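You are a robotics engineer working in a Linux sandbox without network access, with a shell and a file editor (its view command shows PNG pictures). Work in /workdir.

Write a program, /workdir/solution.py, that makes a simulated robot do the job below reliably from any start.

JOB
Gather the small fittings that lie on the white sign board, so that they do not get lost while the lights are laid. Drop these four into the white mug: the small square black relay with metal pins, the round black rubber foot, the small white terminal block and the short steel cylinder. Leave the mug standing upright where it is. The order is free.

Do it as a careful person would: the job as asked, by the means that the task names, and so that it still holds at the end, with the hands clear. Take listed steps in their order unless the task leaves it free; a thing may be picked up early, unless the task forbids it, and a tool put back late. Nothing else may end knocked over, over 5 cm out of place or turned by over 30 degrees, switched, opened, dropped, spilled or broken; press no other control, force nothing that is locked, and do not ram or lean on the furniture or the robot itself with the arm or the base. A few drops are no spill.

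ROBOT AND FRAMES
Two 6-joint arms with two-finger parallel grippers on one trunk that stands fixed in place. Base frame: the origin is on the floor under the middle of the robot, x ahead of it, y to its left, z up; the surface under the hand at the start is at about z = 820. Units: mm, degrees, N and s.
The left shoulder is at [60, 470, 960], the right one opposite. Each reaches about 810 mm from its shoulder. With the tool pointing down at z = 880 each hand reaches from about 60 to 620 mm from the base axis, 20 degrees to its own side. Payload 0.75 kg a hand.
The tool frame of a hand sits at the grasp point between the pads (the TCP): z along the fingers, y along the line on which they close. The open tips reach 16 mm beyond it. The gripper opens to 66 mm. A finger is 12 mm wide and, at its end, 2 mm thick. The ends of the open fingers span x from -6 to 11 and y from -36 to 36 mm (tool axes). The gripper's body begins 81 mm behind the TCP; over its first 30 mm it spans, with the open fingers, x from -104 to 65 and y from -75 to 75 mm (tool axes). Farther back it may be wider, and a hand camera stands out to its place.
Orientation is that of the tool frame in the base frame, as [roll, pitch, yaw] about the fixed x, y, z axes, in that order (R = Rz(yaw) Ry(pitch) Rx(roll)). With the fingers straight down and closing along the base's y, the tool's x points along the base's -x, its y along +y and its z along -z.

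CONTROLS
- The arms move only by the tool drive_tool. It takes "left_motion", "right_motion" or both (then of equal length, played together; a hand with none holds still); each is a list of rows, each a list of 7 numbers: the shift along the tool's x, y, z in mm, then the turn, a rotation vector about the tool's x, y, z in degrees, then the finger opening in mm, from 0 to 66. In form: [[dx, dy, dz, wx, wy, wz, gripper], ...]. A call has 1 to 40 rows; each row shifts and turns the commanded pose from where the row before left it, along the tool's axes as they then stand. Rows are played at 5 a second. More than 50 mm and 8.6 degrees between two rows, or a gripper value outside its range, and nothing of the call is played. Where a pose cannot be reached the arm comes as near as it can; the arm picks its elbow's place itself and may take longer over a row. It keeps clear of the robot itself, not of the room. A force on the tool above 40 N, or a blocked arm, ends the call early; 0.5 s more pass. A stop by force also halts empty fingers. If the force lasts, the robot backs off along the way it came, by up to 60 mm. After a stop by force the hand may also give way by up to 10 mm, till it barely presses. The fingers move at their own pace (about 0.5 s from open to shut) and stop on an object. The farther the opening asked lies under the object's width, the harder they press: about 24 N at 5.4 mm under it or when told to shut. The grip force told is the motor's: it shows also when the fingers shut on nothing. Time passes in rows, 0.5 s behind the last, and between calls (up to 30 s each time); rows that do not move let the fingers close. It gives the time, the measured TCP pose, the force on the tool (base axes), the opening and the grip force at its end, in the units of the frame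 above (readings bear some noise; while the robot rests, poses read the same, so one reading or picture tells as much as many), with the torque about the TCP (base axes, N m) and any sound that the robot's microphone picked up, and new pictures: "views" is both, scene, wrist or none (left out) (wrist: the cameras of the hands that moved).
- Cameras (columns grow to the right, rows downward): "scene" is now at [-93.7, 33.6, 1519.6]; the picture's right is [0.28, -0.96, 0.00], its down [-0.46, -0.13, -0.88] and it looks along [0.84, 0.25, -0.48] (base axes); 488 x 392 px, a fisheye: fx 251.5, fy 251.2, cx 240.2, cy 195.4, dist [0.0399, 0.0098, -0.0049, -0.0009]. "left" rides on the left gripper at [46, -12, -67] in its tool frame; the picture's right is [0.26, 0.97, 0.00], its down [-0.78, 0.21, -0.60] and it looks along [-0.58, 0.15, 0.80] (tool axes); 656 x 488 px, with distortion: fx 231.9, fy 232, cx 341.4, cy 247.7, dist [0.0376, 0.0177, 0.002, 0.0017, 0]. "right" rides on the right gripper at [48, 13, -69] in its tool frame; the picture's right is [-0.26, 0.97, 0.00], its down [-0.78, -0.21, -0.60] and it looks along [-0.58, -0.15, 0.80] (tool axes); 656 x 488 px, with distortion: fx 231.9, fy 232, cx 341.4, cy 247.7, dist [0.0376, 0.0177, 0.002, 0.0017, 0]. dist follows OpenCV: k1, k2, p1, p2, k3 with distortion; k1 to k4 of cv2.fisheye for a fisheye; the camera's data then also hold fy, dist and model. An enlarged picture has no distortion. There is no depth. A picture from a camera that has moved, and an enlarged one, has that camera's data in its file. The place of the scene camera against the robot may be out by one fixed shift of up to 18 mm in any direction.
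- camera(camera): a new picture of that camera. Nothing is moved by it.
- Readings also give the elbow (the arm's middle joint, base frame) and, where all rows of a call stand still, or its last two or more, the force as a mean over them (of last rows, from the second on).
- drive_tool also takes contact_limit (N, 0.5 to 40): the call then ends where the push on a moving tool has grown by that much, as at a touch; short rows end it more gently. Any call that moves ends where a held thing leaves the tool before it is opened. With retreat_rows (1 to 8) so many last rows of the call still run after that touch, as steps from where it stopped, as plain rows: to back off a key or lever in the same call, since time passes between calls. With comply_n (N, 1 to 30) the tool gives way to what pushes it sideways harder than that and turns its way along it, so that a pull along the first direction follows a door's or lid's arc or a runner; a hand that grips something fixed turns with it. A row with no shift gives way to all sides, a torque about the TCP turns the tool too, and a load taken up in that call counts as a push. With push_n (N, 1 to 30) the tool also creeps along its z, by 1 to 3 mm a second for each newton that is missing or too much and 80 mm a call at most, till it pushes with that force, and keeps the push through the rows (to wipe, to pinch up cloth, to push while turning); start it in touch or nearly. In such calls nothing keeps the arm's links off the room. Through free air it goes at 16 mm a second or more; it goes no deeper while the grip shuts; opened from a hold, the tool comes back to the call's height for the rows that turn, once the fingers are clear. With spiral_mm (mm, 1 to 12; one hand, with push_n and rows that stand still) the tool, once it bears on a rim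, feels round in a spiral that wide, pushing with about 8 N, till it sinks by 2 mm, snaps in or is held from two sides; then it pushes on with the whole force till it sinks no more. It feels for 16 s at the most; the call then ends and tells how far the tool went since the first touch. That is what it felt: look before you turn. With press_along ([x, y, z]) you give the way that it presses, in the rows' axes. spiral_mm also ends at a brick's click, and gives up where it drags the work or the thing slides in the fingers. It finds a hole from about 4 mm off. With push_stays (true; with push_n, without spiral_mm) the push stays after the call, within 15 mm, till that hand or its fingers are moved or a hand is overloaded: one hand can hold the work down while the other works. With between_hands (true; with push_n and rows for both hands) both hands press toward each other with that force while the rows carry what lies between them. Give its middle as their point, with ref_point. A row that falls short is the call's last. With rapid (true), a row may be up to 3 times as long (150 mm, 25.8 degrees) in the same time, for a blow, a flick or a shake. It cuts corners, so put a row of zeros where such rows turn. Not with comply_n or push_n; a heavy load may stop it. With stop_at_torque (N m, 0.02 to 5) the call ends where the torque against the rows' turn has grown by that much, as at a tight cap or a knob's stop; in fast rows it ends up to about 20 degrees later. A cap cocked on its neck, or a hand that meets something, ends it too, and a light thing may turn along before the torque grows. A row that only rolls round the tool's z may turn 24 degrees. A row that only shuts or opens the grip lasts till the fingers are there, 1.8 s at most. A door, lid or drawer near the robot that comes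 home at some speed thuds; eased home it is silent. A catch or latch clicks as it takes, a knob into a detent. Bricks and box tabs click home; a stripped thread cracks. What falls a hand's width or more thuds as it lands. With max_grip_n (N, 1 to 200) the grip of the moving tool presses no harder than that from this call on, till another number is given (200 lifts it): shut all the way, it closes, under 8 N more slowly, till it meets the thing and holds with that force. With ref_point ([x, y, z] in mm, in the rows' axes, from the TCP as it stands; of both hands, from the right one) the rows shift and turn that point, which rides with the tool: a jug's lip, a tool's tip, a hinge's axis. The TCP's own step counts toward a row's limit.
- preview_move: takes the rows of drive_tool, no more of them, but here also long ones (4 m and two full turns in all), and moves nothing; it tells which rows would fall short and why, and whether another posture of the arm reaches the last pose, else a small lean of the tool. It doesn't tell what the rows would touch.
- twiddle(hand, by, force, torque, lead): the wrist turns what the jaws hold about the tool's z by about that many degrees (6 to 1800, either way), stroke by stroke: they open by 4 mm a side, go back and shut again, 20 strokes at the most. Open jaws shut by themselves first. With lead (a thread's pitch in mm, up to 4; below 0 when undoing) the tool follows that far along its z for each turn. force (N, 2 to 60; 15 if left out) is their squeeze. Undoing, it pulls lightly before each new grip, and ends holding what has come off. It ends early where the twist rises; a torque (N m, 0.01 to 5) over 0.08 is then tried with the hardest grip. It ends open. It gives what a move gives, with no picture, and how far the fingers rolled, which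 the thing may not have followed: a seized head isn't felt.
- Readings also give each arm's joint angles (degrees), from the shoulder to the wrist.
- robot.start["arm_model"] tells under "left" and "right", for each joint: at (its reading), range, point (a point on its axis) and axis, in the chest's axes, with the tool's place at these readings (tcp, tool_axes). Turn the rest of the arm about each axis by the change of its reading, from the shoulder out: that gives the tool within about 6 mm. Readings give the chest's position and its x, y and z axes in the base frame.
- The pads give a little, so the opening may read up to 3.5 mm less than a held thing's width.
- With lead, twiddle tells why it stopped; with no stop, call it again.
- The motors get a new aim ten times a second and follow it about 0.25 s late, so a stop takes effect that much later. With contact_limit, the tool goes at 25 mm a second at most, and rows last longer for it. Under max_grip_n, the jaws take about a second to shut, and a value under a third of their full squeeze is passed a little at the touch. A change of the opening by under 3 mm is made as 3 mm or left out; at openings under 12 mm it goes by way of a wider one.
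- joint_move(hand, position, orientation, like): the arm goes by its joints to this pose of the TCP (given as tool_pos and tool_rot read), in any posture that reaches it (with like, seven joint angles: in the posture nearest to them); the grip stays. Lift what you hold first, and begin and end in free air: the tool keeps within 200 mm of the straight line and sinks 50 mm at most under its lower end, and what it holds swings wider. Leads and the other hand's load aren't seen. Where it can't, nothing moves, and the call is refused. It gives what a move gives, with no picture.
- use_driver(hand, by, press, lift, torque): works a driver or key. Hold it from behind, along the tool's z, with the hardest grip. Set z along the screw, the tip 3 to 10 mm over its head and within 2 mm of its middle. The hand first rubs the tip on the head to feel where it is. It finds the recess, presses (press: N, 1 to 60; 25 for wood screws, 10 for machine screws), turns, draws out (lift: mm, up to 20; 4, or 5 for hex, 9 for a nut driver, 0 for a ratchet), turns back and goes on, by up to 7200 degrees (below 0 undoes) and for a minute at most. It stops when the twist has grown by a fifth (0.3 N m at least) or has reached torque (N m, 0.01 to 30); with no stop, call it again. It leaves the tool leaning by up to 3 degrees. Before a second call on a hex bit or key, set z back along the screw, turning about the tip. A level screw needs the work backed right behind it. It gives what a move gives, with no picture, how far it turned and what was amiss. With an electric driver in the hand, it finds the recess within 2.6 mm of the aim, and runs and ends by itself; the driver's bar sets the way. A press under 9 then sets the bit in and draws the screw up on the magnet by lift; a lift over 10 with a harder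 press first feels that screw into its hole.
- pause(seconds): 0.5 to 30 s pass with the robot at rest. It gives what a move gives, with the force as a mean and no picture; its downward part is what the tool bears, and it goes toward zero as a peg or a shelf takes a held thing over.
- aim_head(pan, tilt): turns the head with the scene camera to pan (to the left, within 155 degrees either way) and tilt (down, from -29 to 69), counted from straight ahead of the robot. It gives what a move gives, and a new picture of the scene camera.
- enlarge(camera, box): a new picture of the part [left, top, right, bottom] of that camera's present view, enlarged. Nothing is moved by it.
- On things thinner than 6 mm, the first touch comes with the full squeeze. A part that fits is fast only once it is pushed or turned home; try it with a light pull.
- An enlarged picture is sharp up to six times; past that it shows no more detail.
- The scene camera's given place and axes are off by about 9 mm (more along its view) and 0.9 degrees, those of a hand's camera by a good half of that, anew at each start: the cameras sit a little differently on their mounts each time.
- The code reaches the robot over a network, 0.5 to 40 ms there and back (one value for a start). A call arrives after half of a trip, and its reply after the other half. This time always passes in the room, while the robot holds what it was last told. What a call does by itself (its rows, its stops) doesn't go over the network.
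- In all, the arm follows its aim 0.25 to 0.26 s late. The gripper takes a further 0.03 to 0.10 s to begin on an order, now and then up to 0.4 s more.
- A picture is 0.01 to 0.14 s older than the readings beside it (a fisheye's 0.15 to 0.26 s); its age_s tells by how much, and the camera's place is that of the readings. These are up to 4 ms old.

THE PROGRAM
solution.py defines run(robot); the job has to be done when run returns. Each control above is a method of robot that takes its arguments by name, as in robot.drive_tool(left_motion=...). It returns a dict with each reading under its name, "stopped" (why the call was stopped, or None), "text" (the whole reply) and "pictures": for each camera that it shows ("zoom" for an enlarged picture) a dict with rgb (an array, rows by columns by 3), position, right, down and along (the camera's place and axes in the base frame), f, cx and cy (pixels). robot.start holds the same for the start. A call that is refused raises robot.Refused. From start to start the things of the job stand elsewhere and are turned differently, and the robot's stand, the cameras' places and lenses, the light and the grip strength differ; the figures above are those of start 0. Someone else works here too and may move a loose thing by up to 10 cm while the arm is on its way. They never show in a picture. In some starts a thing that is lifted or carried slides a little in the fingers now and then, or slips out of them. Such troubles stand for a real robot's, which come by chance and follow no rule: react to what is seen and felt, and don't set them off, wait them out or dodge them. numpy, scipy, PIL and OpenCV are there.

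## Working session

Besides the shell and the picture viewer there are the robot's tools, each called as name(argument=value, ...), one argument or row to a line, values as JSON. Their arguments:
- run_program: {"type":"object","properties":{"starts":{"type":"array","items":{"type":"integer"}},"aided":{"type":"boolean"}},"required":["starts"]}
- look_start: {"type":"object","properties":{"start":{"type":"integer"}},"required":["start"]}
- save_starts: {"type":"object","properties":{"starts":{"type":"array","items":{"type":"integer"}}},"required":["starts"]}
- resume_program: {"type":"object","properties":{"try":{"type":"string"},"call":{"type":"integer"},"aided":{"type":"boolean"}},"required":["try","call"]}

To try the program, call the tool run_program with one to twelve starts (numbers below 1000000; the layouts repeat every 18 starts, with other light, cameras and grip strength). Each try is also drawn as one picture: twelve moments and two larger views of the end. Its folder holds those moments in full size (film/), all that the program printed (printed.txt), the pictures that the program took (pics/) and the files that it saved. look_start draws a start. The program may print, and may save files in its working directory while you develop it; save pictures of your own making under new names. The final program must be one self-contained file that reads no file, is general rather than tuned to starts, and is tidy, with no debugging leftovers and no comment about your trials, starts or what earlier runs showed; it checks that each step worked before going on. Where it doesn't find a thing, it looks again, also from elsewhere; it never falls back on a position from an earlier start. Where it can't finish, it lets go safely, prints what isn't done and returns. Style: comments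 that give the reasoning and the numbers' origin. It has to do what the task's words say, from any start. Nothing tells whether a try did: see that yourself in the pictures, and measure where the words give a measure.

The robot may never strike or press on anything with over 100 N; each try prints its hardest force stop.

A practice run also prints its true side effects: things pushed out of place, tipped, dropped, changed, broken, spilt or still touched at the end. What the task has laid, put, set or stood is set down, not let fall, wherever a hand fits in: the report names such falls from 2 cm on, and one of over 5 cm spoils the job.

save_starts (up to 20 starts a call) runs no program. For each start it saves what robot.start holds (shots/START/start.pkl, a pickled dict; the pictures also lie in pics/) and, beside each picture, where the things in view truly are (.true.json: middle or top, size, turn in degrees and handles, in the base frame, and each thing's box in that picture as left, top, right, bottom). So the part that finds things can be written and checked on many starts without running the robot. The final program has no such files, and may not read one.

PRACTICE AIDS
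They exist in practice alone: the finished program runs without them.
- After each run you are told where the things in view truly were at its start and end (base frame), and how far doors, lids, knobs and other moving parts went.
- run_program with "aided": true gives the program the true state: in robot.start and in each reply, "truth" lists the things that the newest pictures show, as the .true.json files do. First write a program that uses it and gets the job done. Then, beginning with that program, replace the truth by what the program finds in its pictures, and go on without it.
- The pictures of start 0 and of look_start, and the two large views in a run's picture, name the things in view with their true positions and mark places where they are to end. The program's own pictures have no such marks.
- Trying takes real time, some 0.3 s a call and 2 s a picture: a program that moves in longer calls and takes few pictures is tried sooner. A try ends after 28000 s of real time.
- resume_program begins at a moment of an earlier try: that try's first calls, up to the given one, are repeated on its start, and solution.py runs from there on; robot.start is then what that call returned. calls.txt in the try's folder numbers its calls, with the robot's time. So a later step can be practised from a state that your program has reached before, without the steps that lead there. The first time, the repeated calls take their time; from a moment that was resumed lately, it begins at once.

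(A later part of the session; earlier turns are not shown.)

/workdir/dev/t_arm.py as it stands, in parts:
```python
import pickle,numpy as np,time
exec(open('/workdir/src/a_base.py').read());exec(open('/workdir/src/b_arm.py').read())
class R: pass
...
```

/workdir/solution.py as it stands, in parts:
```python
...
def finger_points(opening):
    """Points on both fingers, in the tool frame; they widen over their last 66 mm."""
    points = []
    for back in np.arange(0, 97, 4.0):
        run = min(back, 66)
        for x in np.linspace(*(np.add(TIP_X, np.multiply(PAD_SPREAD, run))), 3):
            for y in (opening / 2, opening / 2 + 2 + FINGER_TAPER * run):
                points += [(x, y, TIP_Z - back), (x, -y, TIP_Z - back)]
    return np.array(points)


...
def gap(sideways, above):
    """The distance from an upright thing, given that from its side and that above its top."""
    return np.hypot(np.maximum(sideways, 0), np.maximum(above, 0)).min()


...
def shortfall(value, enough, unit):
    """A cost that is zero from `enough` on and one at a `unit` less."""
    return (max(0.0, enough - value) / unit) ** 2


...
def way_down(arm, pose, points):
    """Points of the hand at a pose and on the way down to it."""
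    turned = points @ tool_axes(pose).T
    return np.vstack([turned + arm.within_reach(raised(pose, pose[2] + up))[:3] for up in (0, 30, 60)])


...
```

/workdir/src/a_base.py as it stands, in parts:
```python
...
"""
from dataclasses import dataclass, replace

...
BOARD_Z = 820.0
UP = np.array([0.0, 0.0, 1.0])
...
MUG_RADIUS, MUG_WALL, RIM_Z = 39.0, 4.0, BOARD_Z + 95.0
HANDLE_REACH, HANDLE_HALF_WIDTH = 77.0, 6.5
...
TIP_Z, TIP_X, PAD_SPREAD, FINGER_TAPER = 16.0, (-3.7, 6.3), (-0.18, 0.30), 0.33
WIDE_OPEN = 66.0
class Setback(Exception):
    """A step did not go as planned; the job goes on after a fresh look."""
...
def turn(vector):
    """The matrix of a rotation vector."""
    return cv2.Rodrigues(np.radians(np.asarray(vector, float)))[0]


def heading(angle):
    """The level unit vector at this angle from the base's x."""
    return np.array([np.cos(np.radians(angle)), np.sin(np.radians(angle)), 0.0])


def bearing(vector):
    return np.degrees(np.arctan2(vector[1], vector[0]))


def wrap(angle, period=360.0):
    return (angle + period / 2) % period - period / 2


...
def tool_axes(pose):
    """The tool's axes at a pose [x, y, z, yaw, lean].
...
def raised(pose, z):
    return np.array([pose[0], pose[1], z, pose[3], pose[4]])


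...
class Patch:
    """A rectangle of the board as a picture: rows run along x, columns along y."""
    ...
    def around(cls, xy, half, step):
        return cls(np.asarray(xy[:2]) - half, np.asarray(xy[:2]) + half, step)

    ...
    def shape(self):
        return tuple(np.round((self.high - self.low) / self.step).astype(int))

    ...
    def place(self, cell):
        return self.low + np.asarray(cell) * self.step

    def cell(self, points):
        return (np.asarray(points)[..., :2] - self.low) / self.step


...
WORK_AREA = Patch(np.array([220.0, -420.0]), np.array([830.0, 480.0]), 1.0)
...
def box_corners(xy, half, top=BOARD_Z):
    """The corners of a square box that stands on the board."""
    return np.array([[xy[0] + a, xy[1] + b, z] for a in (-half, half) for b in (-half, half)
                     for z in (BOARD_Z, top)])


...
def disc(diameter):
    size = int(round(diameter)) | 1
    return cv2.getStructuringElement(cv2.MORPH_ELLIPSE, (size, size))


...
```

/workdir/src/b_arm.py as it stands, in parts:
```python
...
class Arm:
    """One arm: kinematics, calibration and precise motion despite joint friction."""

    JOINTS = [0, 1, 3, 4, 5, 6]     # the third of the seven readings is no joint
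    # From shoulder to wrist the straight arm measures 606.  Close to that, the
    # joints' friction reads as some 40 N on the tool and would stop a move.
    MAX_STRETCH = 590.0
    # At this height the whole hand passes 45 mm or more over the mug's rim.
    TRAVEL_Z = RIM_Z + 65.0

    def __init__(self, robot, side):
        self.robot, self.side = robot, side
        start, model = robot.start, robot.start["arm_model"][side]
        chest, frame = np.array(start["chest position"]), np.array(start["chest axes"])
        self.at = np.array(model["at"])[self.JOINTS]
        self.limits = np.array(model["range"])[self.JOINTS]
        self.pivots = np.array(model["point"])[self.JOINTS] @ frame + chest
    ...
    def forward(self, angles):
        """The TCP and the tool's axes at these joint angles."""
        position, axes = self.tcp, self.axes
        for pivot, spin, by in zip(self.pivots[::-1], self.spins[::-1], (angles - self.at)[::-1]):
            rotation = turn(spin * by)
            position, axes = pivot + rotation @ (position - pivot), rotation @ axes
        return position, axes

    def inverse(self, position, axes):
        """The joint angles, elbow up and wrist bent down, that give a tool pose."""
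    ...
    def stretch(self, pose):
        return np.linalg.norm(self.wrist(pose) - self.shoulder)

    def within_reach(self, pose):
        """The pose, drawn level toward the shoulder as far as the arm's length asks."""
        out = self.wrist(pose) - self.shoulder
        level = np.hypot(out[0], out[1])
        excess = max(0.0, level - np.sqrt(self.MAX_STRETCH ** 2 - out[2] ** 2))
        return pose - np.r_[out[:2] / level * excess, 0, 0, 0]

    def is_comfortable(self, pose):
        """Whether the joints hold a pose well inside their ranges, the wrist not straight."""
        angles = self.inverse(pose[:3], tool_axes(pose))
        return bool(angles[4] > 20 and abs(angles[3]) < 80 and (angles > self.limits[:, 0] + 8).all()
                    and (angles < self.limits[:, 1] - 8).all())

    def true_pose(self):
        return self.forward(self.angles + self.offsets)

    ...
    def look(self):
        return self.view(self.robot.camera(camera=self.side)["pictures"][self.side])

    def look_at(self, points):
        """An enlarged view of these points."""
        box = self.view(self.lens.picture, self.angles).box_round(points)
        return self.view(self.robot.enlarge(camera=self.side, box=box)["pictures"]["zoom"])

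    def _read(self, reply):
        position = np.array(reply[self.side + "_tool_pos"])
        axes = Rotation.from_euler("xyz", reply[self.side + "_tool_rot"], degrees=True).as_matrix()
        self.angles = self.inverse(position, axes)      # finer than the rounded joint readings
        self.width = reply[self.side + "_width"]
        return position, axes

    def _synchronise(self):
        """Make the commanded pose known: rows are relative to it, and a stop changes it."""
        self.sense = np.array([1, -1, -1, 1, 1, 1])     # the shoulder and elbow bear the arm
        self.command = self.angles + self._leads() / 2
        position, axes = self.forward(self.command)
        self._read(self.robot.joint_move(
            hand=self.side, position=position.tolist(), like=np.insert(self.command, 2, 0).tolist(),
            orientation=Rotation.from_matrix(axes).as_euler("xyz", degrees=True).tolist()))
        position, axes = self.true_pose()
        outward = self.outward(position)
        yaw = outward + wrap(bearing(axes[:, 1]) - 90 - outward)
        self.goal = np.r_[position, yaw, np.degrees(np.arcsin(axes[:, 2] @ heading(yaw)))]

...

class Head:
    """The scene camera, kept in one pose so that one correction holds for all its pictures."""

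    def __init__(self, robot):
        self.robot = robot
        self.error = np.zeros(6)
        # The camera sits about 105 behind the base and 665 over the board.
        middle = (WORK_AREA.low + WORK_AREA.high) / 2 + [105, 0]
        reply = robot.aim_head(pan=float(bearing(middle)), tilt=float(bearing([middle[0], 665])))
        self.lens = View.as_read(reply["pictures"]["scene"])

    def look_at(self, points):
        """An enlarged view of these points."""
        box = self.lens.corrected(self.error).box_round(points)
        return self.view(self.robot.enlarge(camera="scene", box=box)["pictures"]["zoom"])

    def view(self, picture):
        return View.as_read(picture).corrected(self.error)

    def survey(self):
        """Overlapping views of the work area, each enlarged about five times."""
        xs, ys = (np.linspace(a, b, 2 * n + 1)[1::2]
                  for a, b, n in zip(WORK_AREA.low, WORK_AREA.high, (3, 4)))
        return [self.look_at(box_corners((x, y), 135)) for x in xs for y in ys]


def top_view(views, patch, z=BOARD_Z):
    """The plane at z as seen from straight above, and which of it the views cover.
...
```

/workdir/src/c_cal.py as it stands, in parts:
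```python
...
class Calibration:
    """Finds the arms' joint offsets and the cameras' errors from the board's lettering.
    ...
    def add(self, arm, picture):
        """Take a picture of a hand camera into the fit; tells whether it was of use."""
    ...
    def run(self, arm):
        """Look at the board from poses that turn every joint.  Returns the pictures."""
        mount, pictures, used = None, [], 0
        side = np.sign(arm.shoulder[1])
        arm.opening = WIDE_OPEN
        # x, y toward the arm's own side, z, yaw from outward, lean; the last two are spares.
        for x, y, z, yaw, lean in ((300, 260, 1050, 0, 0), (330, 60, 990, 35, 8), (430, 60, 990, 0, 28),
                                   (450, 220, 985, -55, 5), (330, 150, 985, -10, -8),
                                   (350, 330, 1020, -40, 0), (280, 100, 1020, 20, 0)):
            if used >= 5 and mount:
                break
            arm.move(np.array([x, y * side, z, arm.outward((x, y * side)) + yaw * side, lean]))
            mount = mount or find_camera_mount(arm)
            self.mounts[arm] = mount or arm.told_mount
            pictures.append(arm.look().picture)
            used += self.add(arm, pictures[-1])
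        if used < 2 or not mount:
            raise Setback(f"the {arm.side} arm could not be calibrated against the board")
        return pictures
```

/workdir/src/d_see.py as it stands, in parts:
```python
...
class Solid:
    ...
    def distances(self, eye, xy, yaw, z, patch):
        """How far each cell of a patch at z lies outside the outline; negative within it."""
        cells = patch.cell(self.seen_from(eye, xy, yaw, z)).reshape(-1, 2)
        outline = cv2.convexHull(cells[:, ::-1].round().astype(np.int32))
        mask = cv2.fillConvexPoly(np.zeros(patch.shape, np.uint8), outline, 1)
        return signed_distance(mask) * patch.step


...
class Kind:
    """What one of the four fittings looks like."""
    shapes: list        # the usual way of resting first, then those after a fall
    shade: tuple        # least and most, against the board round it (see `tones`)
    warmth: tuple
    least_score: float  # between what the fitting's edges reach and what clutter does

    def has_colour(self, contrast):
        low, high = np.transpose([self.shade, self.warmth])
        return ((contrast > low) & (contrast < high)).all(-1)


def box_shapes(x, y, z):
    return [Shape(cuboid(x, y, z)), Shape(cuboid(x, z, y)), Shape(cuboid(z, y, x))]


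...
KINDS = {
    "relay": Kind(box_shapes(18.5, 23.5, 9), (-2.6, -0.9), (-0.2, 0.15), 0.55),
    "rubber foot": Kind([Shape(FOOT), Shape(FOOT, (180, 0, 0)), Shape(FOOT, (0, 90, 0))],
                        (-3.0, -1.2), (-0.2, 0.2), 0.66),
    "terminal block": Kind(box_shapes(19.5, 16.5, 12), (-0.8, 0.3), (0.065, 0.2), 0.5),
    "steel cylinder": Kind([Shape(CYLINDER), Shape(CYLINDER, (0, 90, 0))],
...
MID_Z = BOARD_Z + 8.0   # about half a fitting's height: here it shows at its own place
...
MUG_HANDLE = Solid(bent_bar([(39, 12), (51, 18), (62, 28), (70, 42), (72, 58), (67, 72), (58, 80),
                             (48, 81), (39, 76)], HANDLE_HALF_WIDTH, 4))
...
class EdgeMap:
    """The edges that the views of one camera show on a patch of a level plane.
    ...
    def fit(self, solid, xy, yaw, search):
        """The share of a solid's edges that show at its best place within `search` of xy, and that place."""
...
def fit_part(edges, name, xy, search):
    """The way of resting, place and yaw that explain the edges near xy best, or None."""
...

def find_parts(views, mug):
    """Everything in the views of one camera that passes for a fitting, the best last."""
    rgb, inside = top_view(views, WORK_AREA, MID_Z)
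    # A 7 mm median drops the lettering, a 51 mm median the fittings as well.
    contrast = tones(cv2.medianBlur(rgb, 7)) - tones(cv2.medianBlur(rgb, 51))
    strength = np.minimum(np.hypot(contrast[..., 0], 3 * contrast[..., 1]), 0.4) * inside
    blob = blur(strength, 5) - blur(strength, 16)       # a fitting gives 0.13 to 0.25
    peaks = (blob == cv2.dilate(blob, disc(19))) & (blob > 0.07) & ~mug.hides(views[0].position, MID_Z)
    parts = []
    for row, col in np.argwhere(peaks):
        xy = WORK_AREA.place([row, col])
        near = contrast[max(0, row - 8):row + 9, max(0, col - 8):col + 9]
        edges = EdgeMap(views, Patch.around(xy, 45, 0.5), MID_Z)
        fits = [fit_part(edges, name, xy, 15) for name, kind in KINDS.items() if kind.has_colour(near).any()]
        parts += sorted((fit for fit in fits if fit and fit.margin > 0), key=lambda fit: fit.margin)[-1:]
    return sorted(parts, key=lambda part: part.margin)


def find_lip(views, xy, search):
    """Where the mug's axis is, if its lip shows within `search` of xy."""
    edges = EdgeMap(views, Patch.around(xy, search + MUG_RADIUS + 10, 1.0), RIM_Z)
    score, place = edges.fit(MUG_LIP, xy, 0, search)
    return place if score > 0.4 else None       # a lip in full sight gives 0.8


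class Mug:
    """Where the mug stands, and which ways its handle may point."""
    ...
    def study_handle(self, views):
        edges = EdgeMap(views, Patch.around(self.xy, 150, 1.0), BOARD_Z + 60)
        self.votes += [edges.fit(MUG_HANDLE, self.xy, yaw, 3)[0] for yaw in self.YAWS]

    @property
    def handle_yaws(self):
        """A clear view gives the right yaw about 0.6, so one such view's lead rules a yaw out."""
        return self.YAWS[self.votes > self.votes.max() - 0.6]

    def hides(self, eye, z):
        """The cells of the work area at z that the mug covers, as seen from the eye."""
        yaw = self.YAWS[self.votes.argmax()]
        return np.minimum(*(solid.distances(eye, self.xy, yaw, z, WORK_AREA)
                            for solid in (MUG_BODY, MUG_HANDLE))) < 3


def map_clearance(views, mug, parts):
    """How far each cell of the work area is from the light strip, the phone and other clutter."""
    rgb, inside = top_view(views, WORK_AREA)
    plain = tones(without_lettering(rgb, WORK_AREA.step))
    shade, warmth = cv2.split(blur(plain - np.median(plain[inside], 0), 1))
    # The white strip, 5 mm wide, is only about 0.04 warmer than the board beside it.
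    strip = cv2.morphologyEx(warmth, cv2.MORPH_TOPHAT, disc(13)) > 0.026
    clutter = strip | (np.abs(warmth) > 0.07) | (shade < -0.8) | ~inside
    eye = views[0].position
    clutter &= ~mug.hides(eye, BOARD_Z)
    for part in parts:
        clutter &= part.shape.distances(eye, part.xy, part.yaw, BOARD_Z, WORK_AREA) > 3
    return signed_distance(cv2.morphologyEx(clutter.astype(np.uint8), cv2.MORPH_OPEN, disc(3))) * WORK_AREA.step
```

View /tmp/m.png

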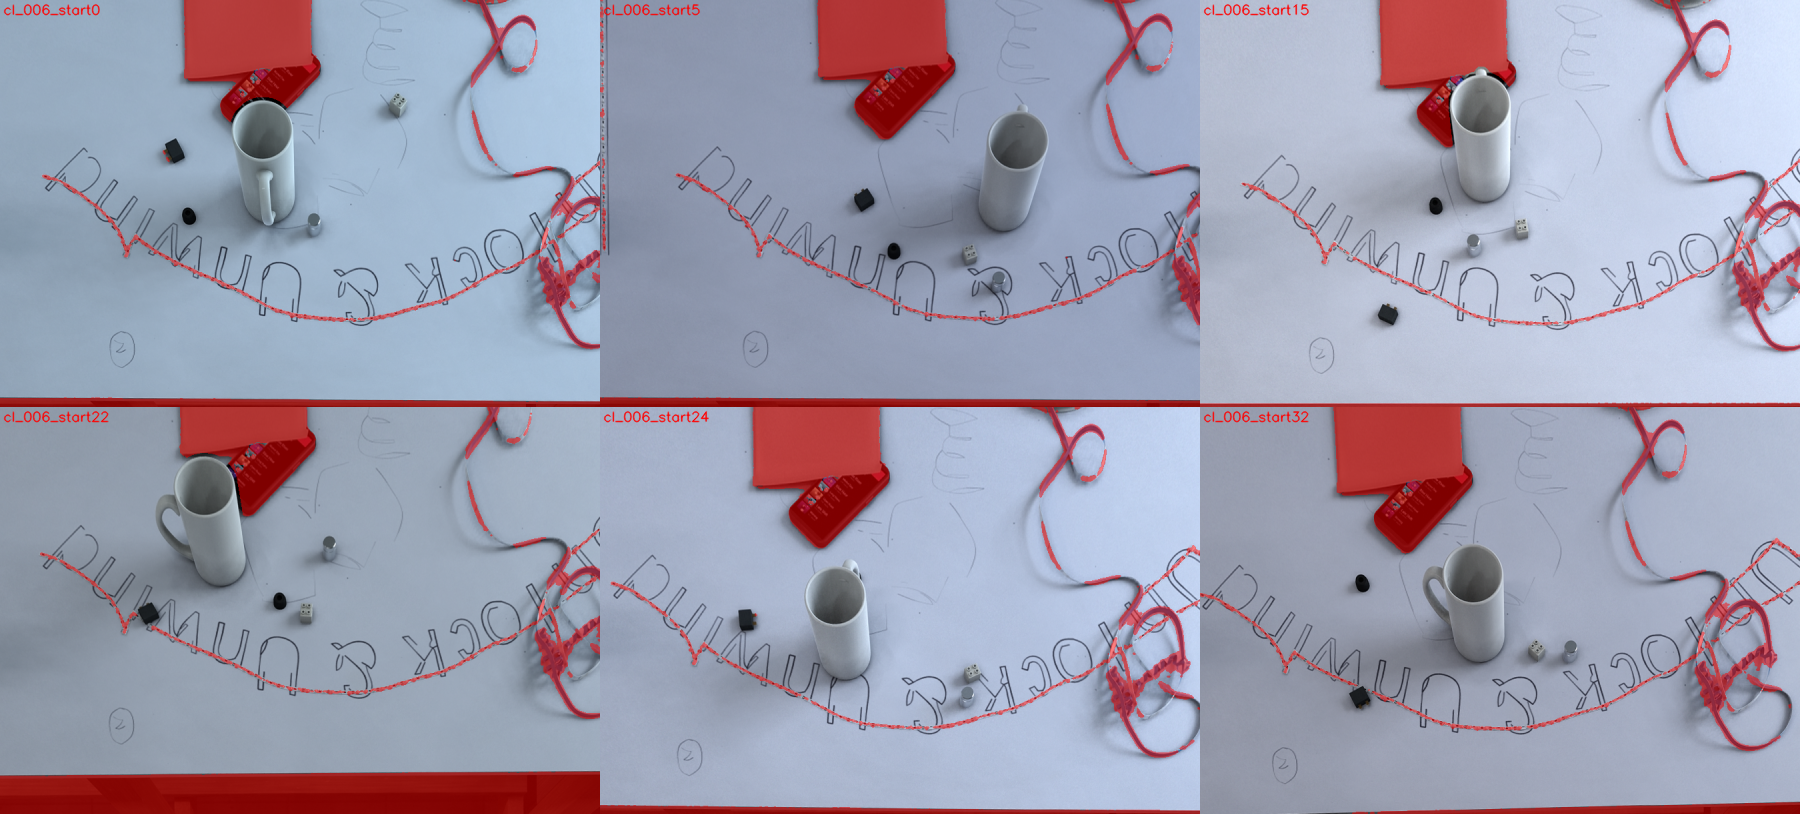

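```bash
cd /workdir; python3 - <<'E'
p='/workdir/src/b_arm.py';s=open(p).read()
a=s.index('    def _synchronise(self):');b=s.index('class Head:')
s=s[:a]+'''    def _assume_command(self):
        """Take the present pose for the commanded one, which is right to a few mm."""
        self.sense = np.array([1, -1, -1, 1, 1, 1])     # the shoulder and elbow bear the arm
        self.command = self.angles + self._leads() / 2
        position, axes = self.true_pose()
        outward = self.outward(position)
        yaw = outward + wrap(bearing(axes[:, 1]) - 90 - outward)
        self.goal = np.r_[position, yaw, np.degrees(np.arcsin(axes[:, 2] @ heading(yaw)))]

    def _synchronise(self):
        """Make the commanded pose known exactly: rows are relative to it, and a stop changes it."""
        self._assume_command()
        command, self.command = self.command, None
        position, axes = self.forward(command)
        self._read(self.robot.joint_move(
            hand=self.side, position=position.tolist(), like=np.insert(command, 2, 0).tolist(),
            orientation=Rotation.from_matrix(axes).as_euler("xyz", degrees=True).tolist()))
        self.command = command

    def _leads(self):
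        return np.where(self.sense > 0, self.lead[1], self.lead[-1])

    def _rows_to(self, command):
        """Rows from the present command to a new one, each within drive_tool's limits.

        A nearly straight elbow swings fast for a small step, and its torque then
        reads as a blow on the tool, so it turns by 4 degrees a row at most.
        """
        (p0, r0), (p1, r1) = self.forward(self.command), self.forward(command)
        spin = Rotation.from_matrix(r0.T @ r1).as_rotvec(degrees=True)
        count = int(max(np.linalg.norm(p1 - p0) / 48, np.linalg.norm(spin) / 8.4,
                        abs(command[2] - self.command[2]) / 4)) + 1
        self.command = command
        return [np.r_[(r0 @ turn(spin * i / count)).T @ (p1 - p0) / count, spin / count,
                      self.opening].tolist() for i in range(count)]

    def _play(self, rows):
        command, self.command = self.command, None      # unknown unless all rows are played
        for first in range(0, len(rows), 40):
            reply = self.robot.drive_tool(**{self.side + "_motion": rows[first:first + 40]})
            self._read(reply)
            if reply["stopped"]:
                raise Setback(reply["stopped"])
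        self.command = command

    def move(self, pose, step=30.0, free=True):
        """Go to a pose in a straight line, by at most `step` mm a row.

        Each joint sticks until its command leads it by a degree or two, so that
        lead is added in the sense in which the joint has to turn.  A move that
        ends in free air measures the leads anew.
        """
        if self.command is None:
            self._synchronise()
        rows, last, change = [], self.angles.copy(), pose - self.goal
        count = int(max(np.linalg.norm(change[:3]) / step, np.abs(change[3:]).max() / 6)) + 1
        for share in np.arange(1, count + 1) / count:
            between = self.within_reach(self.goal + change * share)
            wanted = self.inverse(between[:3], tool_axes(between)) - self.offsets
            turning = np.abs(wanted - last) > 0.1   # less is under 1 mm at the tool
            self.sense = np.where(turning, np.sign(wanted - last), self.sense)
            last = np.where(turning, wanted, last)
            rows += self._rows_to(last + self._leads())
        self.goal = np.array(pose, float)
        self._play(rows + [[0] * 6 + [self.opening]])   # a still row lets the arm come to rest
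        if free:
            for sense in (1, -1):
                self.lead[sense] = np.where(self.sense == sense, self.command - self.angles,
                                            self.lead[sense])

    def miss(self):
        """From where the TCP is to where it was sent."""
        return self.within_reach(self.goal)[:3] - self.true_pose()[0]

    def settle(self, tolerance):
        """Repeat the last move until the TCP is this near to its goal."""
        for _ in range(4):
            if np.linalg.norm(self.miss()) > tolerance:
                self.move(self.goal)

    def touch_down(self, pose):
        """Go slowly to a pose at the board, and a little on where the joints stick short of it.

        The arm gives by about 1 mm a newton, so meeting the board early does no harm.
        """
        self.move(pose, step=8.0, free=False)
        for _ in range(2):
            short = self.true_pose()[0][2] - pose[2]
            if short > 2.5:
                self.move(raised(pose, self.goal[2] - min(short, 5.0)), free=False)
        if np.linalg.norm(self.true_pose()[0] - pose[:3]) > 5.5:
            raise Setback(f"the {self.side} hand did not get down to its place")

    def grip(self, opening):
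        self.opening = float(opening)
        self._play([[0] * 6 + [self.opening]] * 2)

    def rise(self):
        """Straight up to the travel height, if the hand is lower."""
        exact = self.command is not None
        if not exact:
            self._assume_command()      # joint_move must not begin at the board
        if self.goal[2] < self.TRAVEL_Z - 10:
            self.move(raised(self.goal, self.TRAVEL_Z), step=15.0, free=exact)
        if not exact:
            self._synchronise()

    def park(self):
        self.rise()
        if not np.allclose(self.goal, self.park_pose):
            self.move(self.park_pose)


'''+s[b:]
s=s.replace('''    # At this height the whole hand passes 45 mm or more over the mug's rim.
    TRAVEL_Z = RIM_Z + 65.0''','''    # At this height the whole hand passes 40 mm or more over the mug's rim.
    TRAVEL_Z = RIM_Z + 60.0''')
open(p,'w').write(s)

p='/workdir/src/c_cal.py';s=open(p).read()
s=s.replace('''            arm.move(np.array([x, y * side, z, arm.outward((x, y * side)) + yaw * side, lean]))
''','''            with suppress(Setback):     # a pose short of the one meant serves as well
                arm.move(np.array([x, y * side, z, arm.outward((x, y * side)) + yaw * side, lean]))
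''')
open(p,'w').write(s)

p='/workdir/src/a_base.py';s=open(p).read()
s=s.replace('from dataclasses import','from contextlib import suppress\nfrom dataclasses import')
open(p,'w').write(s)

p='/workdir/src/d_see.py';s=open(p).read()
s=s.replace('''        self.votes += [edges.fit(MUG_HANDLE, self.xy, yaw, 3)[0] for yaw in self.YAWS]
''','''        # Up to 0.3 of the handle's edges are matched by chance; a clear view gives 0.65.
        self.votes += [max(0.0, edges.fit(MUG_HANDLE, self.xy, yaw, 3)[0] - 0.3) for yaw in self.YAWS]
''')
s=s.replace('''        """A clear view gives the right yaw about 0.6, so one such view's lead rules a yaw out."""
        return self.YAWS[self.votes > self.votes.max() - 0.6]
''','''        """It takes more than one view to rule a yaw out."""
        return self.YAWS[self.votes > self.votes.max() - 0.45]
''')
s=s.replace('''    least_score: float  # between what the fitting's edges reach and what clutter does
''','''    least_score: float  # between what the fitting's edges reach and what clutter does
    frail: float = 0.0  # a size across which it is better not gripped
''')
s=s.replace('''    "relay": Kind(box_shapes(18.5, 23.5, 9), (-2.6, -0.9), (-0.2, 0.15), 0.55),
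''','''    "relay": Kind(box_shapes(18.5, 23.5, 9), (-2.6, -0.9), (-0.2, 0.15), 0.55,
                  frail=18.5),  # its pins stick out that way
''')
s=s.replace('''def find_parts(views, mug):
    """Everything in the views of one camera that passes for a fitting, the best last."""
    rgb, inside = top_view(views, WORK_AREA, MID_Z)
''','''def find_parts(views, patch, mug):
    """Everything on a patch, in the views of one camera, that passes for a fitting."""
    rgb, inside = top_view(views, patch, MID_Z)
''')
s=s.replace('''    peaks = (blob == cv2.dilate(blob, disc(19))) & (blob > 0.07) & ~mug.hides(views[0].position, MID_Z)
''','''    peaks = (blob == cv2.dilate(blob, disc(19))) & (blob > 0.07)
    peaks &= ~mug.hides(views[0].position, MID_Z, patch)
''')
s=s.replace("xy = WORK_AREA.place([row, col])","xy = patch.place([row, col])")
s=s.replace("    return sorted(parts, key=lambda part: part.margin)\n","    return parts\n")
s=s.replace('''    def hides(self, eye, z):
        """The cells of the work area at z that the mug covers, as seen from the eye."""''','''    def hides(self, eye, z, patch):
        """The cells of a patch at z that the mug covers, as seen from the eye."""''')
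s=s.replace("solid.distances(eye, self.xy, yaw, z, WORK_AREA)","solid.distances(eye, self.xy, yaw, z, patch)")
s=s.replace("mug.hides(eye, BOARD_Z)","mug.hides(eye, BOARD_Z, WORK_AREA)")
open(p,'w').write(s.rstrip('\n')+'\n\n\n')
E
cat > src/e_plan.py <<'E'
# ---------------------------------------------------------------- planning

def grid_in(low, high, pitch=12.0):
    spans = [np.linspace(a, b, int((b - a) / pitch) + 2) for a, b in zip(low, high)]
    return np.stack(np.meshgrid(*spans), -1).reshape(-1, len(spans))


@cache
def finger_points(opening):
    """Points on both fingers, in the tool frame; they widen over their last 66 mm."""
    points = []
    for back in np.arange(0, 97, 4.0):
        run = min(back, 66)
        for x in np.linspace(*np.add(TIP_X, np.multiply(PAD_SPREAD, run)), 3):
            for y in (opening / 2, opening / 2 + 2 + FINGER_TAPER * run):
                points += [(x, y, TIP_Z - back), (x, -y, TIP_Z - back)]
    return np.array(points)


PAD_POINTS = np.array([(x, 0, TIP_Z - back) for back in np.arange(0, 24.0)
                       for x in np.linspace(*np.add(TIP_X, np.multiply(PAD_SPREAD, back)), 7)])
# The rest of the hand in the tool frame: the fingers' rail, the housing on one
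# side of it, and on the other side the camera, wide enough for either hand's.
BODY_POINTS = np.vstack([grid_in((-35, -75, -111), (40, 75, -81)),
                         grid_in((-104, -28, -135), (-35, 28, -81)),
                         grid_in((36, -26, -90), (66, 26, -56))])


def gap(sideways, above):
    """The distance from an upright thing, given that from its side and that above its top."""
    return np.hypot(np.maximum(sideways, 0), np.maximum(above, 0)).min(initial=np.inf)


def gap_to_mug(points, mug):
    points = points[points[:, 2] < RIM_Z + 40]      # higher ones are far enough
    offset, above = points[:, :2] - mug.xy, points[:, 2] - RIM_Z
    to_wall = np.abs(np.linalg.norm(offset, axis=1) - MUG_RADIUS + MUG_WALL / 2) - MUG_WALL / 2
    # The handle counts as a solid slab, whose top is 8 under the rim.
    ways = np.array([heading(yaw)[:2] for yaw in mug.handle_yaws])
    along = np.clip(offset @ ways.T, MUG_RADIUS + HANDLE_HALF_WIDTH, HANDLE_REACH - HANDLE_HALF_WIDTH)
    to_handle = np.linalg.norm(offset[:, None] - along[..., None] * ways, axis=-1).min(1)
    return min(gap(to_wall, above), gap(to_handle - HANDLE_HALF_WIDTH, above + 8))


def shortfall(value, enough, unit):
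    """A cost that is zero from `enough` on and one at a `unit` less."""
    return (max(0.0, enough - value) / unit) ** 2


def strain(arm, pose):
    """The cost of a nearly straight elbow, which follows its commands badly."""
    spare = arm.MAX_STRETCH - arm.stretch(pose)
    return shortfall(spare, 35, 15) if spare >= 0 and arm.is_comfortable(pose) else np.inf


def way_down(arm, pose, points, heights=(0, 25, 50, 80)):
    """Points of the hand at a pose and on the way down to it."""
    turned = points @ tool_axes(pose).T
    return np.vstack([turned + arm.within_reach(raised(pose, pose[2] + up))[:3] for up in heights])


def grasp_pose(part, yaw, lean, tip_height):
    """The pose that centres the pads on a part, their lowest corner this high over the board."""
    pad = PAD_POINTS @ tool_axes([0, 0, 0, yaw, lean]).T
    z = BOARD_Z + tip_height - pad[:, 2].min()
    touching = pad[pad[:, 2] + z < BOARD_Z + part.shape.height]
    return np.r_[part.xy - touching[:, :2].mean(0), z, yaw, lean]


def closings(part, outward):
    """The ways to close on a part, as (the hand's yaw, the width, a cost)."""
    size = part.shape.size
    if part.shape.is_round:
        return [(outward + off, size[0], 0.0) for off in range(-105, 106, 15)]
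    # Closing fingers turn a light part square to them from 20 degrees off.
    return [(outward + wrap(part.yaw + 90 * face + off - outward), size[1 - face % 2],
             (off / 9) ** 2 + 2 * np.isclose(size[1 - face % 2], KINDS[part.name].frail))
            for off in (0, -10, 10, -20, 20) for face in range(4)]


@dataclass
class Plan:
    arm: Arm
    pose: np.ndarray
    opening: float
    cost: float


class Scene:
    """What is known of the board, and the poses that suit it."""

    def __init__(self):
        self.mug = None
        self.parts = {}         # by name, the fittings seen lying on the board
        self.clearance = None   # see map_clearance
        self.failed = []        # grasps that were tried in vain

    def clearance_at(self, points):
        return map_coordinates(self.clearance, WORK_AREA.cell(points).T, order=1, mode="nearest")

    def pose_cost(self, arm, pose, opening, part):
        """How unwelcome it is to have the hand at a part; infinite where it could touch something."""
        cost = strain(arm, pose)
        if np.isinf(cost):
            return cost
        body = way_down(arm, pose, BODY_POINTS)
        hand = np.vstack([way_down(arm, pose, finger_points(opening)), body])
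        to_mug, to_board = gap_to_mug(hand, self.mug), body[:, 2].min() - BOARD_Z
        to_parts = min((gap(np.linalg.norm(hand[:, :2] - other.xy, axis=1) - other.shape.radius,
                            hand[:, 2] - BOARD_Z - other.shape.height)
                        for other in self.parts.values() if other.name != part.name), default=np.inf)
        # The calibrated hand is within 3 or 4 mm of where it is thought to be.  To
        # nudge another fitting is only a nuisance, so that is not ruled out.
        if to_mug < 6 or to_board < 15:
            return np.inf
        return (cost + shortfall(to_mug, 30, 8) + shortfall(to_parts, 12, 3) + shortfall(to_board, 35, 12)
                + (wrap(pose[3] - arm.outward(pose)) / 110) ** 2)

    def grasp(self, arm, part, yaw, lean, width, opening):
        """The plan for one way of gripping a part."""
        # The tips sweep the board on both sides of the part, and must not catch the light strip.
        sweep = grid_in((-6, width / 2), (6, opening / 2 + 2), 2.0)
        sweep = np.vstack([sweep, -sweep]) @ [heading(yaw)[:2], heading(yaw + 90)[:2]]
        free = self.clearance_at(part.xy + sweep).min()
        # Low parts are taken with the tips on the board, or over the strip where it is in the way.
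        tip_height = np.clip(part.shape.height - 12.5, -1.0 if free > 1.5 else 2.5, 4.0)
        pose = grasp_pose(part, yaw, lean, tip_height)
        repeats = sum(plan.arm is arm and (np.abs(plan.pose - pose) < [15, 15, 15, 25, 12]).all()
                      for plan in self.failed)
        return Plan(arm, pose, opening, self.pose_cost(arm, pose, opening, part)
                    + 1.2 * max(0.0, 5 - free) + 5 * repeats)

    def plan_grasp(self, arm, part, near=None):
        """The best grasp of a part by this arm, or None; with `near`, one much like that pose."""
        outward = arm.outward(part.xy)
        # Fingers that open 30 wider than the part forgive more; 16 wider, they fit in more places.
        options = [(askew + narrow + (lean / 22) ** 2, yaw, lean, width, round(width + play))
                   for yaw, width, askew in closings(part, outward) if abs(yaw - outward) <= 115
                   for lean in range(-30, 46, 5) for play, narrow in ((30, 0.0), (16, 1.5))
                   if near is None or abs(yaw - near[3]) < 22 and abs(lean - near[4]) < 6]
        best = Plan(arm, None, 0, np.inf)
        for base_cost, *option in sorted(options):
            if base_cost < best.cost:
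                plan = self.grasp(arm, part, *option)
                plan.cost += base_cost
                best = min(best, plan, key=lambda plan: plan.cost)
        return best if np.isfinite(best.cost) else None

    def plan_drop(self, arm, width, held_lean):
        """The best pose in which this arm can let a part go inside the mug's mouth, or None."""
        opening, yaw = round(width + 9), arm.outward(self.mug.xy)
        hand = np.vstack([finger_points(opening), BODY_POINTS])
        # The deeper the tips, the shorter the fall.  Leaning fingers fit best with their
        # tips ahead of the mug's axis.  A part kept level on the way lands flat if it slips.
        options = [((20 - depth) / 8 + ahead / 10 + (lean / 40) ** 2 + ((lean - held_lean) / 25) ** 2,
                    lean, depth, ahead)
                   for lean in range(0, 41, 4) for depth in range(20, 0, -4) for ahead in (0, 4, 8)]
        best = Plan(arm, None, opening, np.inf)
        for cost, lean, depth, ahead in sorted(options):
            if cost < best.cost:
                tips = tool_axes([0, 0, 0, yaw, lean]) @ [np.mean(TIP_X), 0, TIP_Z]
                pose = np.r_[np.r_[self.mug.xy, RIM_Z - depth] + ahead * heading(yaw) - tips, yaw, lean]
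                cost += strain(arm, pose)
                # Far out, the arm may come to rest some 6 mm too low.
                if cost < best.cost and gap_to_mug(way_down(arm, pose, hand, (-6, 0, 15, 30)), self.mug) >= 7:
                    best = Plan(arm, pose, opening, cost)
        return best if np.isfinite(best.cost) else None

    def plan_hand_over(self, grasp, part, taker):
        """Where to set a held part down so that the other arm can take it easily, or None."""
        giver, plans = grasp.arm, []
        for xy in grid_in((280, -180), (520, 180), 25.0):
            room = self.clearance_at(xy[None])[0]
            if room > 25:
                # The lean and the height of the grasp set the part down as flat as it lay.
                pose = np.r_[xy, grasp.pose[2], giver.outward(xy), grasp.pose[4]]
                taking = grasp_pose(replace(part, xy=xy), taker.outward(xy), 10, 0)
                plans.append(Plan(giver, pose, grasp.opening, self.pose_cost(giver, pose, grasp.opening, part)
                                  + self.pose_cost(taker, taking, WIDE_OPEN, part) + shortfall(room, 50, 12)
                                  + np.linalg.norm(xy - part.xy) / 200))
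        return min((plan for plan in plans if np.isfinite(plan.cost)), key=lambda plan: plan.cost, default=None)


E
cat > src/f_job.py <<'E'
# --------------------------------------------------------------------- job

class Job:
    """Looks, picks and drops in turn.  After any setback it looks afresh and goes on."""

    ROUNDS = 40         # four fittings take 8 to 16 rounds when all goes well
    HOVER = 45.0        # over the grasp: the tips clear every fitting, and the camera is close
    EMPTY = 5.0         # fingers that close further than this hold nothing

    def __init__(self, robot):
        self.robot = robot
        self.arms = [Arm(robot, side) for side in ("left", "right")]
        self.head = None
        self.scene = Scene()
        self.stale = True       # whether the board has to be looked over again
        self.hand_views = []    # views that have not yet been searched for the mug's handle
        self.doubts = []        # sightings that a close look did not bear out
        self.held = None        # the grasp and the part, while a hand holds one
        self.gathered = set()
        self.lost_over_mug = set()

    # ---- looking

    def calibrate(self):
        self.park()
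        head = Head(self.robot)
        calibration, pictures = Calibration(head, self.arms, head.survey()), []
        for arm in self.arms:
            pictures += [(arm, picture) for picture in calibration.run(arm)]
            arm.park()
        self.head, self.hand_views = head, [arm.view(picture) for arm, picture in pictures]

    def park(self, but=None):
        for arm in self.arms:
            if arm is not but:
                arm.park()

    def missing(self):
        return [name for name in KINDS if name not in self.gathered and name not in self.scene.parts]

    def note(self, sightings):
        """Keep the most trustworthy sighting of each fitting."""
        for part in sightings:
            part.margin -= 0.1 * sum(doubt.name == part.name and np.linalg.norm(doubt.xy - part.xy) < 15
                                     for doubt in self.doubts)
            known = self.scene.parts.get(part.name)
            if part.margin > (known.margin if known else 0):
                self.scene.parts[part.name] = part

    def look_over_board(self):
        """Find the mug and the fittings with the head, and what it can't see with the hands."""
        scene = self.scene
        self.park()
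        views = self.head.survey()
        xy = find_lip(views, (WORK_AREA.low + WORK_AREA.high) / 2, (WORK_AREA.high - WORK_AREA.low).max() / 2)
        if xy is None:
            raise Setback("the mug is not in sight")
        if scene.mug is None or np.linalg.norm(xy - scene.mug.xy) > 10:
            scene.mug = Mug(xy)
            scene.mug.study_handle(views)
        while self.hand_views:
            scene.mug.study_handle([self.hand_views.pop()])
        scene.parts = {}
        self.note(find_parts(views, WORK_AREA, scene.mug))
        scene.clearance = map_clearance(views, scene.mug, scene.parts.values())
        if not self.held:
            # The mug hides about 150 mm of the board behind it from the head.
            away = heading(bearing(xy - views[0].position[:2]))[:2]
            self.search([(arm, xy + away * behind) for behind in (70, 140, 0) for arm in self.arms])
            if not scene.parts:
                self.search([(arm, np.array([x, y * np.sign(arm.shoulder[1])]))
                             for arm in self.arms for x in (350, 550) for y in (70, 260)])
            self.stale = False

    def search(self, places):
        """Look down on places with a hand, as long as a fitting or the mug's handle is not found."""
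        mug = self.scene.mug
        for arm, xy in places:
            if not self.missing() and len(mug.handle_yaws) <= 6:
                return
            self.park(but=arm)
            arm.opening = WIDE_OPEN
            # From 60 short of a place, the camera sees it between the open fingers and before them.
            yaw = arm.outward(xy)
            arm.move(np.r_[xy - 30 * heading(yaw)[:2], arm.TRAVEL_Z + 20, yaw, 5])
            view = arm.look_at(box_corners(xy, 130))
            mug.study_handle([view])
            wanted = self.missing()
            self.note(part for part in find_parts([view], Patch.around(xy, 130, 1.0), mug) if part.name in wanted)

    def check_mug(self, arm):
        """Measure the mug's place again, since someone may have moved it.  Tells whether it was seen."""
        mug = self.scene.mug
        # From close by the hand's own camera is the more exact; else the head, unless the arm is in its way.
        close = np.linalg.norm(arm.true_pose()[0][:2] - mug.xy) < 100
        for by_hand in (close, not close):
            view = arm.look() if by_hand else self.head.look_at(box_corners(mug.xy, 140, RIM_Z))
            xy = find_lip([view], mug.xy, 115)
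            if xy is None:
                continue
            if np.linalg.norm(xy - mug.xy) > 12:
                self.scene.mug = Mug(xy)
                raise Setback("the mug is not where it stood")
            if close or not by_hand:
                mug.xy = xy
            return True
        return False

    def look_closely(self, arm, part):
        """The part as the hand over it sees it."""
        view = arm.look_at(box_corners(part.xy, 40, BOARD_Z + part.shape.height))
        edges = EdgeMap([view], Patch.around(part.xy, 55, 0.5), MID_Z)
        seen = fit_part(edges, part.name, part.xy, 16)
        # The outline depends on the place when seen from so near, so it is fitted once more there.
        seen = seen and fit_part(edges, part.name, seen.xy, 4)
        if seen is None or seen.margin < -0.04:
            self.doubts.append(part)
            raise Setback(f"the {part.name} is not where it was seen")
        return seen

    # ---- handling

    def choose(self):
        """The easiest grasp of any fitting, with that fitting; None if there is none."""
        scene, options = self.scene, []
        drops = {arm: scene.plan_drop(arm, 20, 15) for arm in self.arms}
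        easiest = min((drop.cost for drop in drops.values() if drop), default=np.inf)
        for arm, drop in drops.items():
            for part in scene.parts.values():
                grasp = scene.plan_grasp(arm, part)
                if grasp and np.isfinite(easiest):
                    # A hand-over weighs as much as an awkward grasp.
                    options.append((grasp.cost + (drop.cost if drop else easiest + 8), grasp, part))
        return min(options, key=lambda option: option[0])[1:] if options else None

    def go_over(self, arm, pose):
        self.park(but=arm)
        arm.move(raised(pose, arm.TRAVEL_Z))

    def pick(self, grasp, part):
        arm, scene = grasp.arm, self.scene
        scene.failed.append(grasp)      # until it has worked
        arm.opening = grasp.opening
        self.go_over(arm, grasp.pose)
        self.check_mug(arm)
        arm.move(raised(grasp.pose, grasp.pose[2] + self.HOVER), step=15.0)
        arm.settle(4)
        self.check_mug(arm)
        part = scene.parts[part.name] = self.look_closely(arm, part)
        scene.failed.pop()
        better = scene.plan_grasp(arm, part, near=grasp.pose)
        scene.failed.append(better or grasp)
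        if better is None:      # the next round plans afresh, with the part as now seen
            return arm.rise()
        arm.opening = better.opening
        arm.move(raised(better.pose, better.pose[2] + self.HOVER), step=15.0)
        arm.settle(2.5)
        arm.touch_down(better.pose)
        arm.grip(0)
        # The opening reads up to 3.5 under a held width; a grip across a corner reads too much.
        if not max(self.EMPTY, part.shape.size.min() - 4.5) < arm.width < part.shape.size.max() + 2.5:
            raise Setback(f"the fingers closed to {arm.width:.0f} mm, not on the {part.name}")
        self.held = replace(better, pose=np.r_[arm.true_pose()[0], better.pose[3:]]), part
        del scene.parts[part.name]
        self.gathered.discard(part.name)
        self.lost_over_mug.discard(part.name)
        arm.rise()
        self.check_hold()
        scene.failed.pop()

    def check_hold(self):
        grasp, part = self.held
        if grasp.arm.width < self.EMPTY:
            raise Setback(f"the {part.name} is no longer between the fingers")

    def deliver(self):
        """Drop the held part into the mug, or set it down for the arm that can."""
        grasp, part = self.held
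        arm, scene = grasp.arm, self.scene
        drop = scene.plan_drop(arm, arm.width, grasp.pose[4])
        if drop is None:
            taker, = (other for other in self.arms if other is not arm)
            return self.set_down(scene.plan_hand_over(grasp, part, taker) or grasp)
        self.go_over(arm, drop.pose)
        self.check_hold()
        if not self.check_mug(arm):
            return self.look_over_board()
        drop = scene.plan_drop(arm, arm.width, grasp.pose[4])
        if drop is None:
            return None
        arm.move(raised(drop.pose, RIM_Z + 32), step=12.0)      # the tips 16 over the rim
        arm.settle(2.5)
        arm.move(drop.pose, step=8.0)
        arm.settle(7)
        self.check_hold()
        position, axes = arm.true_pose()
        tips = position + TIP_Z * axes[:, 2]
        # With the tips 17 from the axis, the largest fitting (15 to a corner) still clears the wall.
        if np.linalg.norm(tips[:2] - scene.mug.xy) > 17 or tips[2] > RIM_Z + 8:
            raise Setback("the hand did not get into the mug's mouth")
        arm.grip(drop.opening)
        self.held = None
        self.gathered.add(part.name)
        arm.rise()

    def set_down(self, plan):
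        """Put the held part on the board, and remember it there."""
        grasp, part = self.held
        arm = plan.arm
        self.go_over(arm, plan.pose)
        self.check_mug(arm)
        arm.move(raised(plan.pose, plan.pose[2] + 30), step=15.0)
        arm.settle(4)
        arm.touch_down(raised(plan.pose, plan.pose[2] - 1))
        self.check_hold()
        turned = plan.pose[3] - grasp.pose[3]
        xy = arm.true_pose()[0][:2] + turn(UP * turned)[:2, :2] @ (part.xy - grasp.pose[:2])
        arm.grip(plan.opening)
        self.held = None
        self.scene.parts[part.name] = replace(part, xy=xy, yaw=part.yaw + turned)
        arm.rise()

    def recover(self):
        """Bring the hands up after a setback, with what is safe to lift."""
        for arm in self.arms:
            position = arm.true_pose()[0]
            holding = self.held is not None and self.held[0].arm is arm
            if holding and arm.width < self.EMPTY:
                if np.linalg.norm(position[:2] - self.scene.mug.xy) < MUG_RADIUS + 15:
                    self.lost_over_mug.add(self.held[1].name)
                self.held = None
            elif arm.opening == 0 and arm.width >= self.EMPTY and position[2] < BOARD_Z + 32:
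                # The tips are under 16 mm up, and may have caught something that is stuck down.
                arm.grip(min(arm.width + 14, WIDE_OPEN))
                self.held = None
            arm.rise()

    def step(self):
        """Do the next thing.  Tells whether there may be more to do."""
        self.recover()
        if self.head is None:
            self.calibrate()
        if self.held:
            self.deliver()
            return True
        choice = None if self.stale else self.choose()
        if choice is None:
            self.look_over_board()
            choice = self.choose()
        if choice:
            self.pick(*choice)
        return choice is not None

    def finish(self):
        """Leave nothing in the hands, and the hands clear."""
        self.recover()
        if self.held:
            self.set_down(self.held[0])
        self.park()

    def attempt(self, action):
        """What the action returns, or True after a setback."""
        try:
            return action()
        except (Setback, self.robot.Refused) as setback:
            print(f"Setback: {setback}")
            self.stale = True
            return True

    def report(self):
        for name in KINDS:
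            if name in self.scene.parts:
                print(f"Not done: the {name} still lies on the board.")
            elif name in self.gathered:
                print(f"The {name} is in the mug.")
            elif name in self.lost_over_mug:
                print(f"The {name} slipped over the mug and is not on the board; it seems to be in the mug.")
            else:
                print(f"Not done: the {name} was not found or not brought to the mug.")


def run(robot):
    job = Job(robot)
    for _ in range(job.ROUNDS):
        if not job.attempt(job.step):
            break
    for _ in range(3):
        if not job.attempt(job.finish):
            break
    job.report()
E
sed -i 's/^from dataclasses import dataclass, replace/from dataclasses import dataclass, replace\nfrom functools import cache/' src/a_base.py; python3 --version; cat src/[a-f]_*.py > /tmp/sol.py; python3 -c "import runpy;runpy.run_path('/tmp/sol.py')"; python3 -m pyflakes /tmp/sol.py 2>&1 | head
```

```text
Python 3.13.15
python3.13: No module named pyflakes
```

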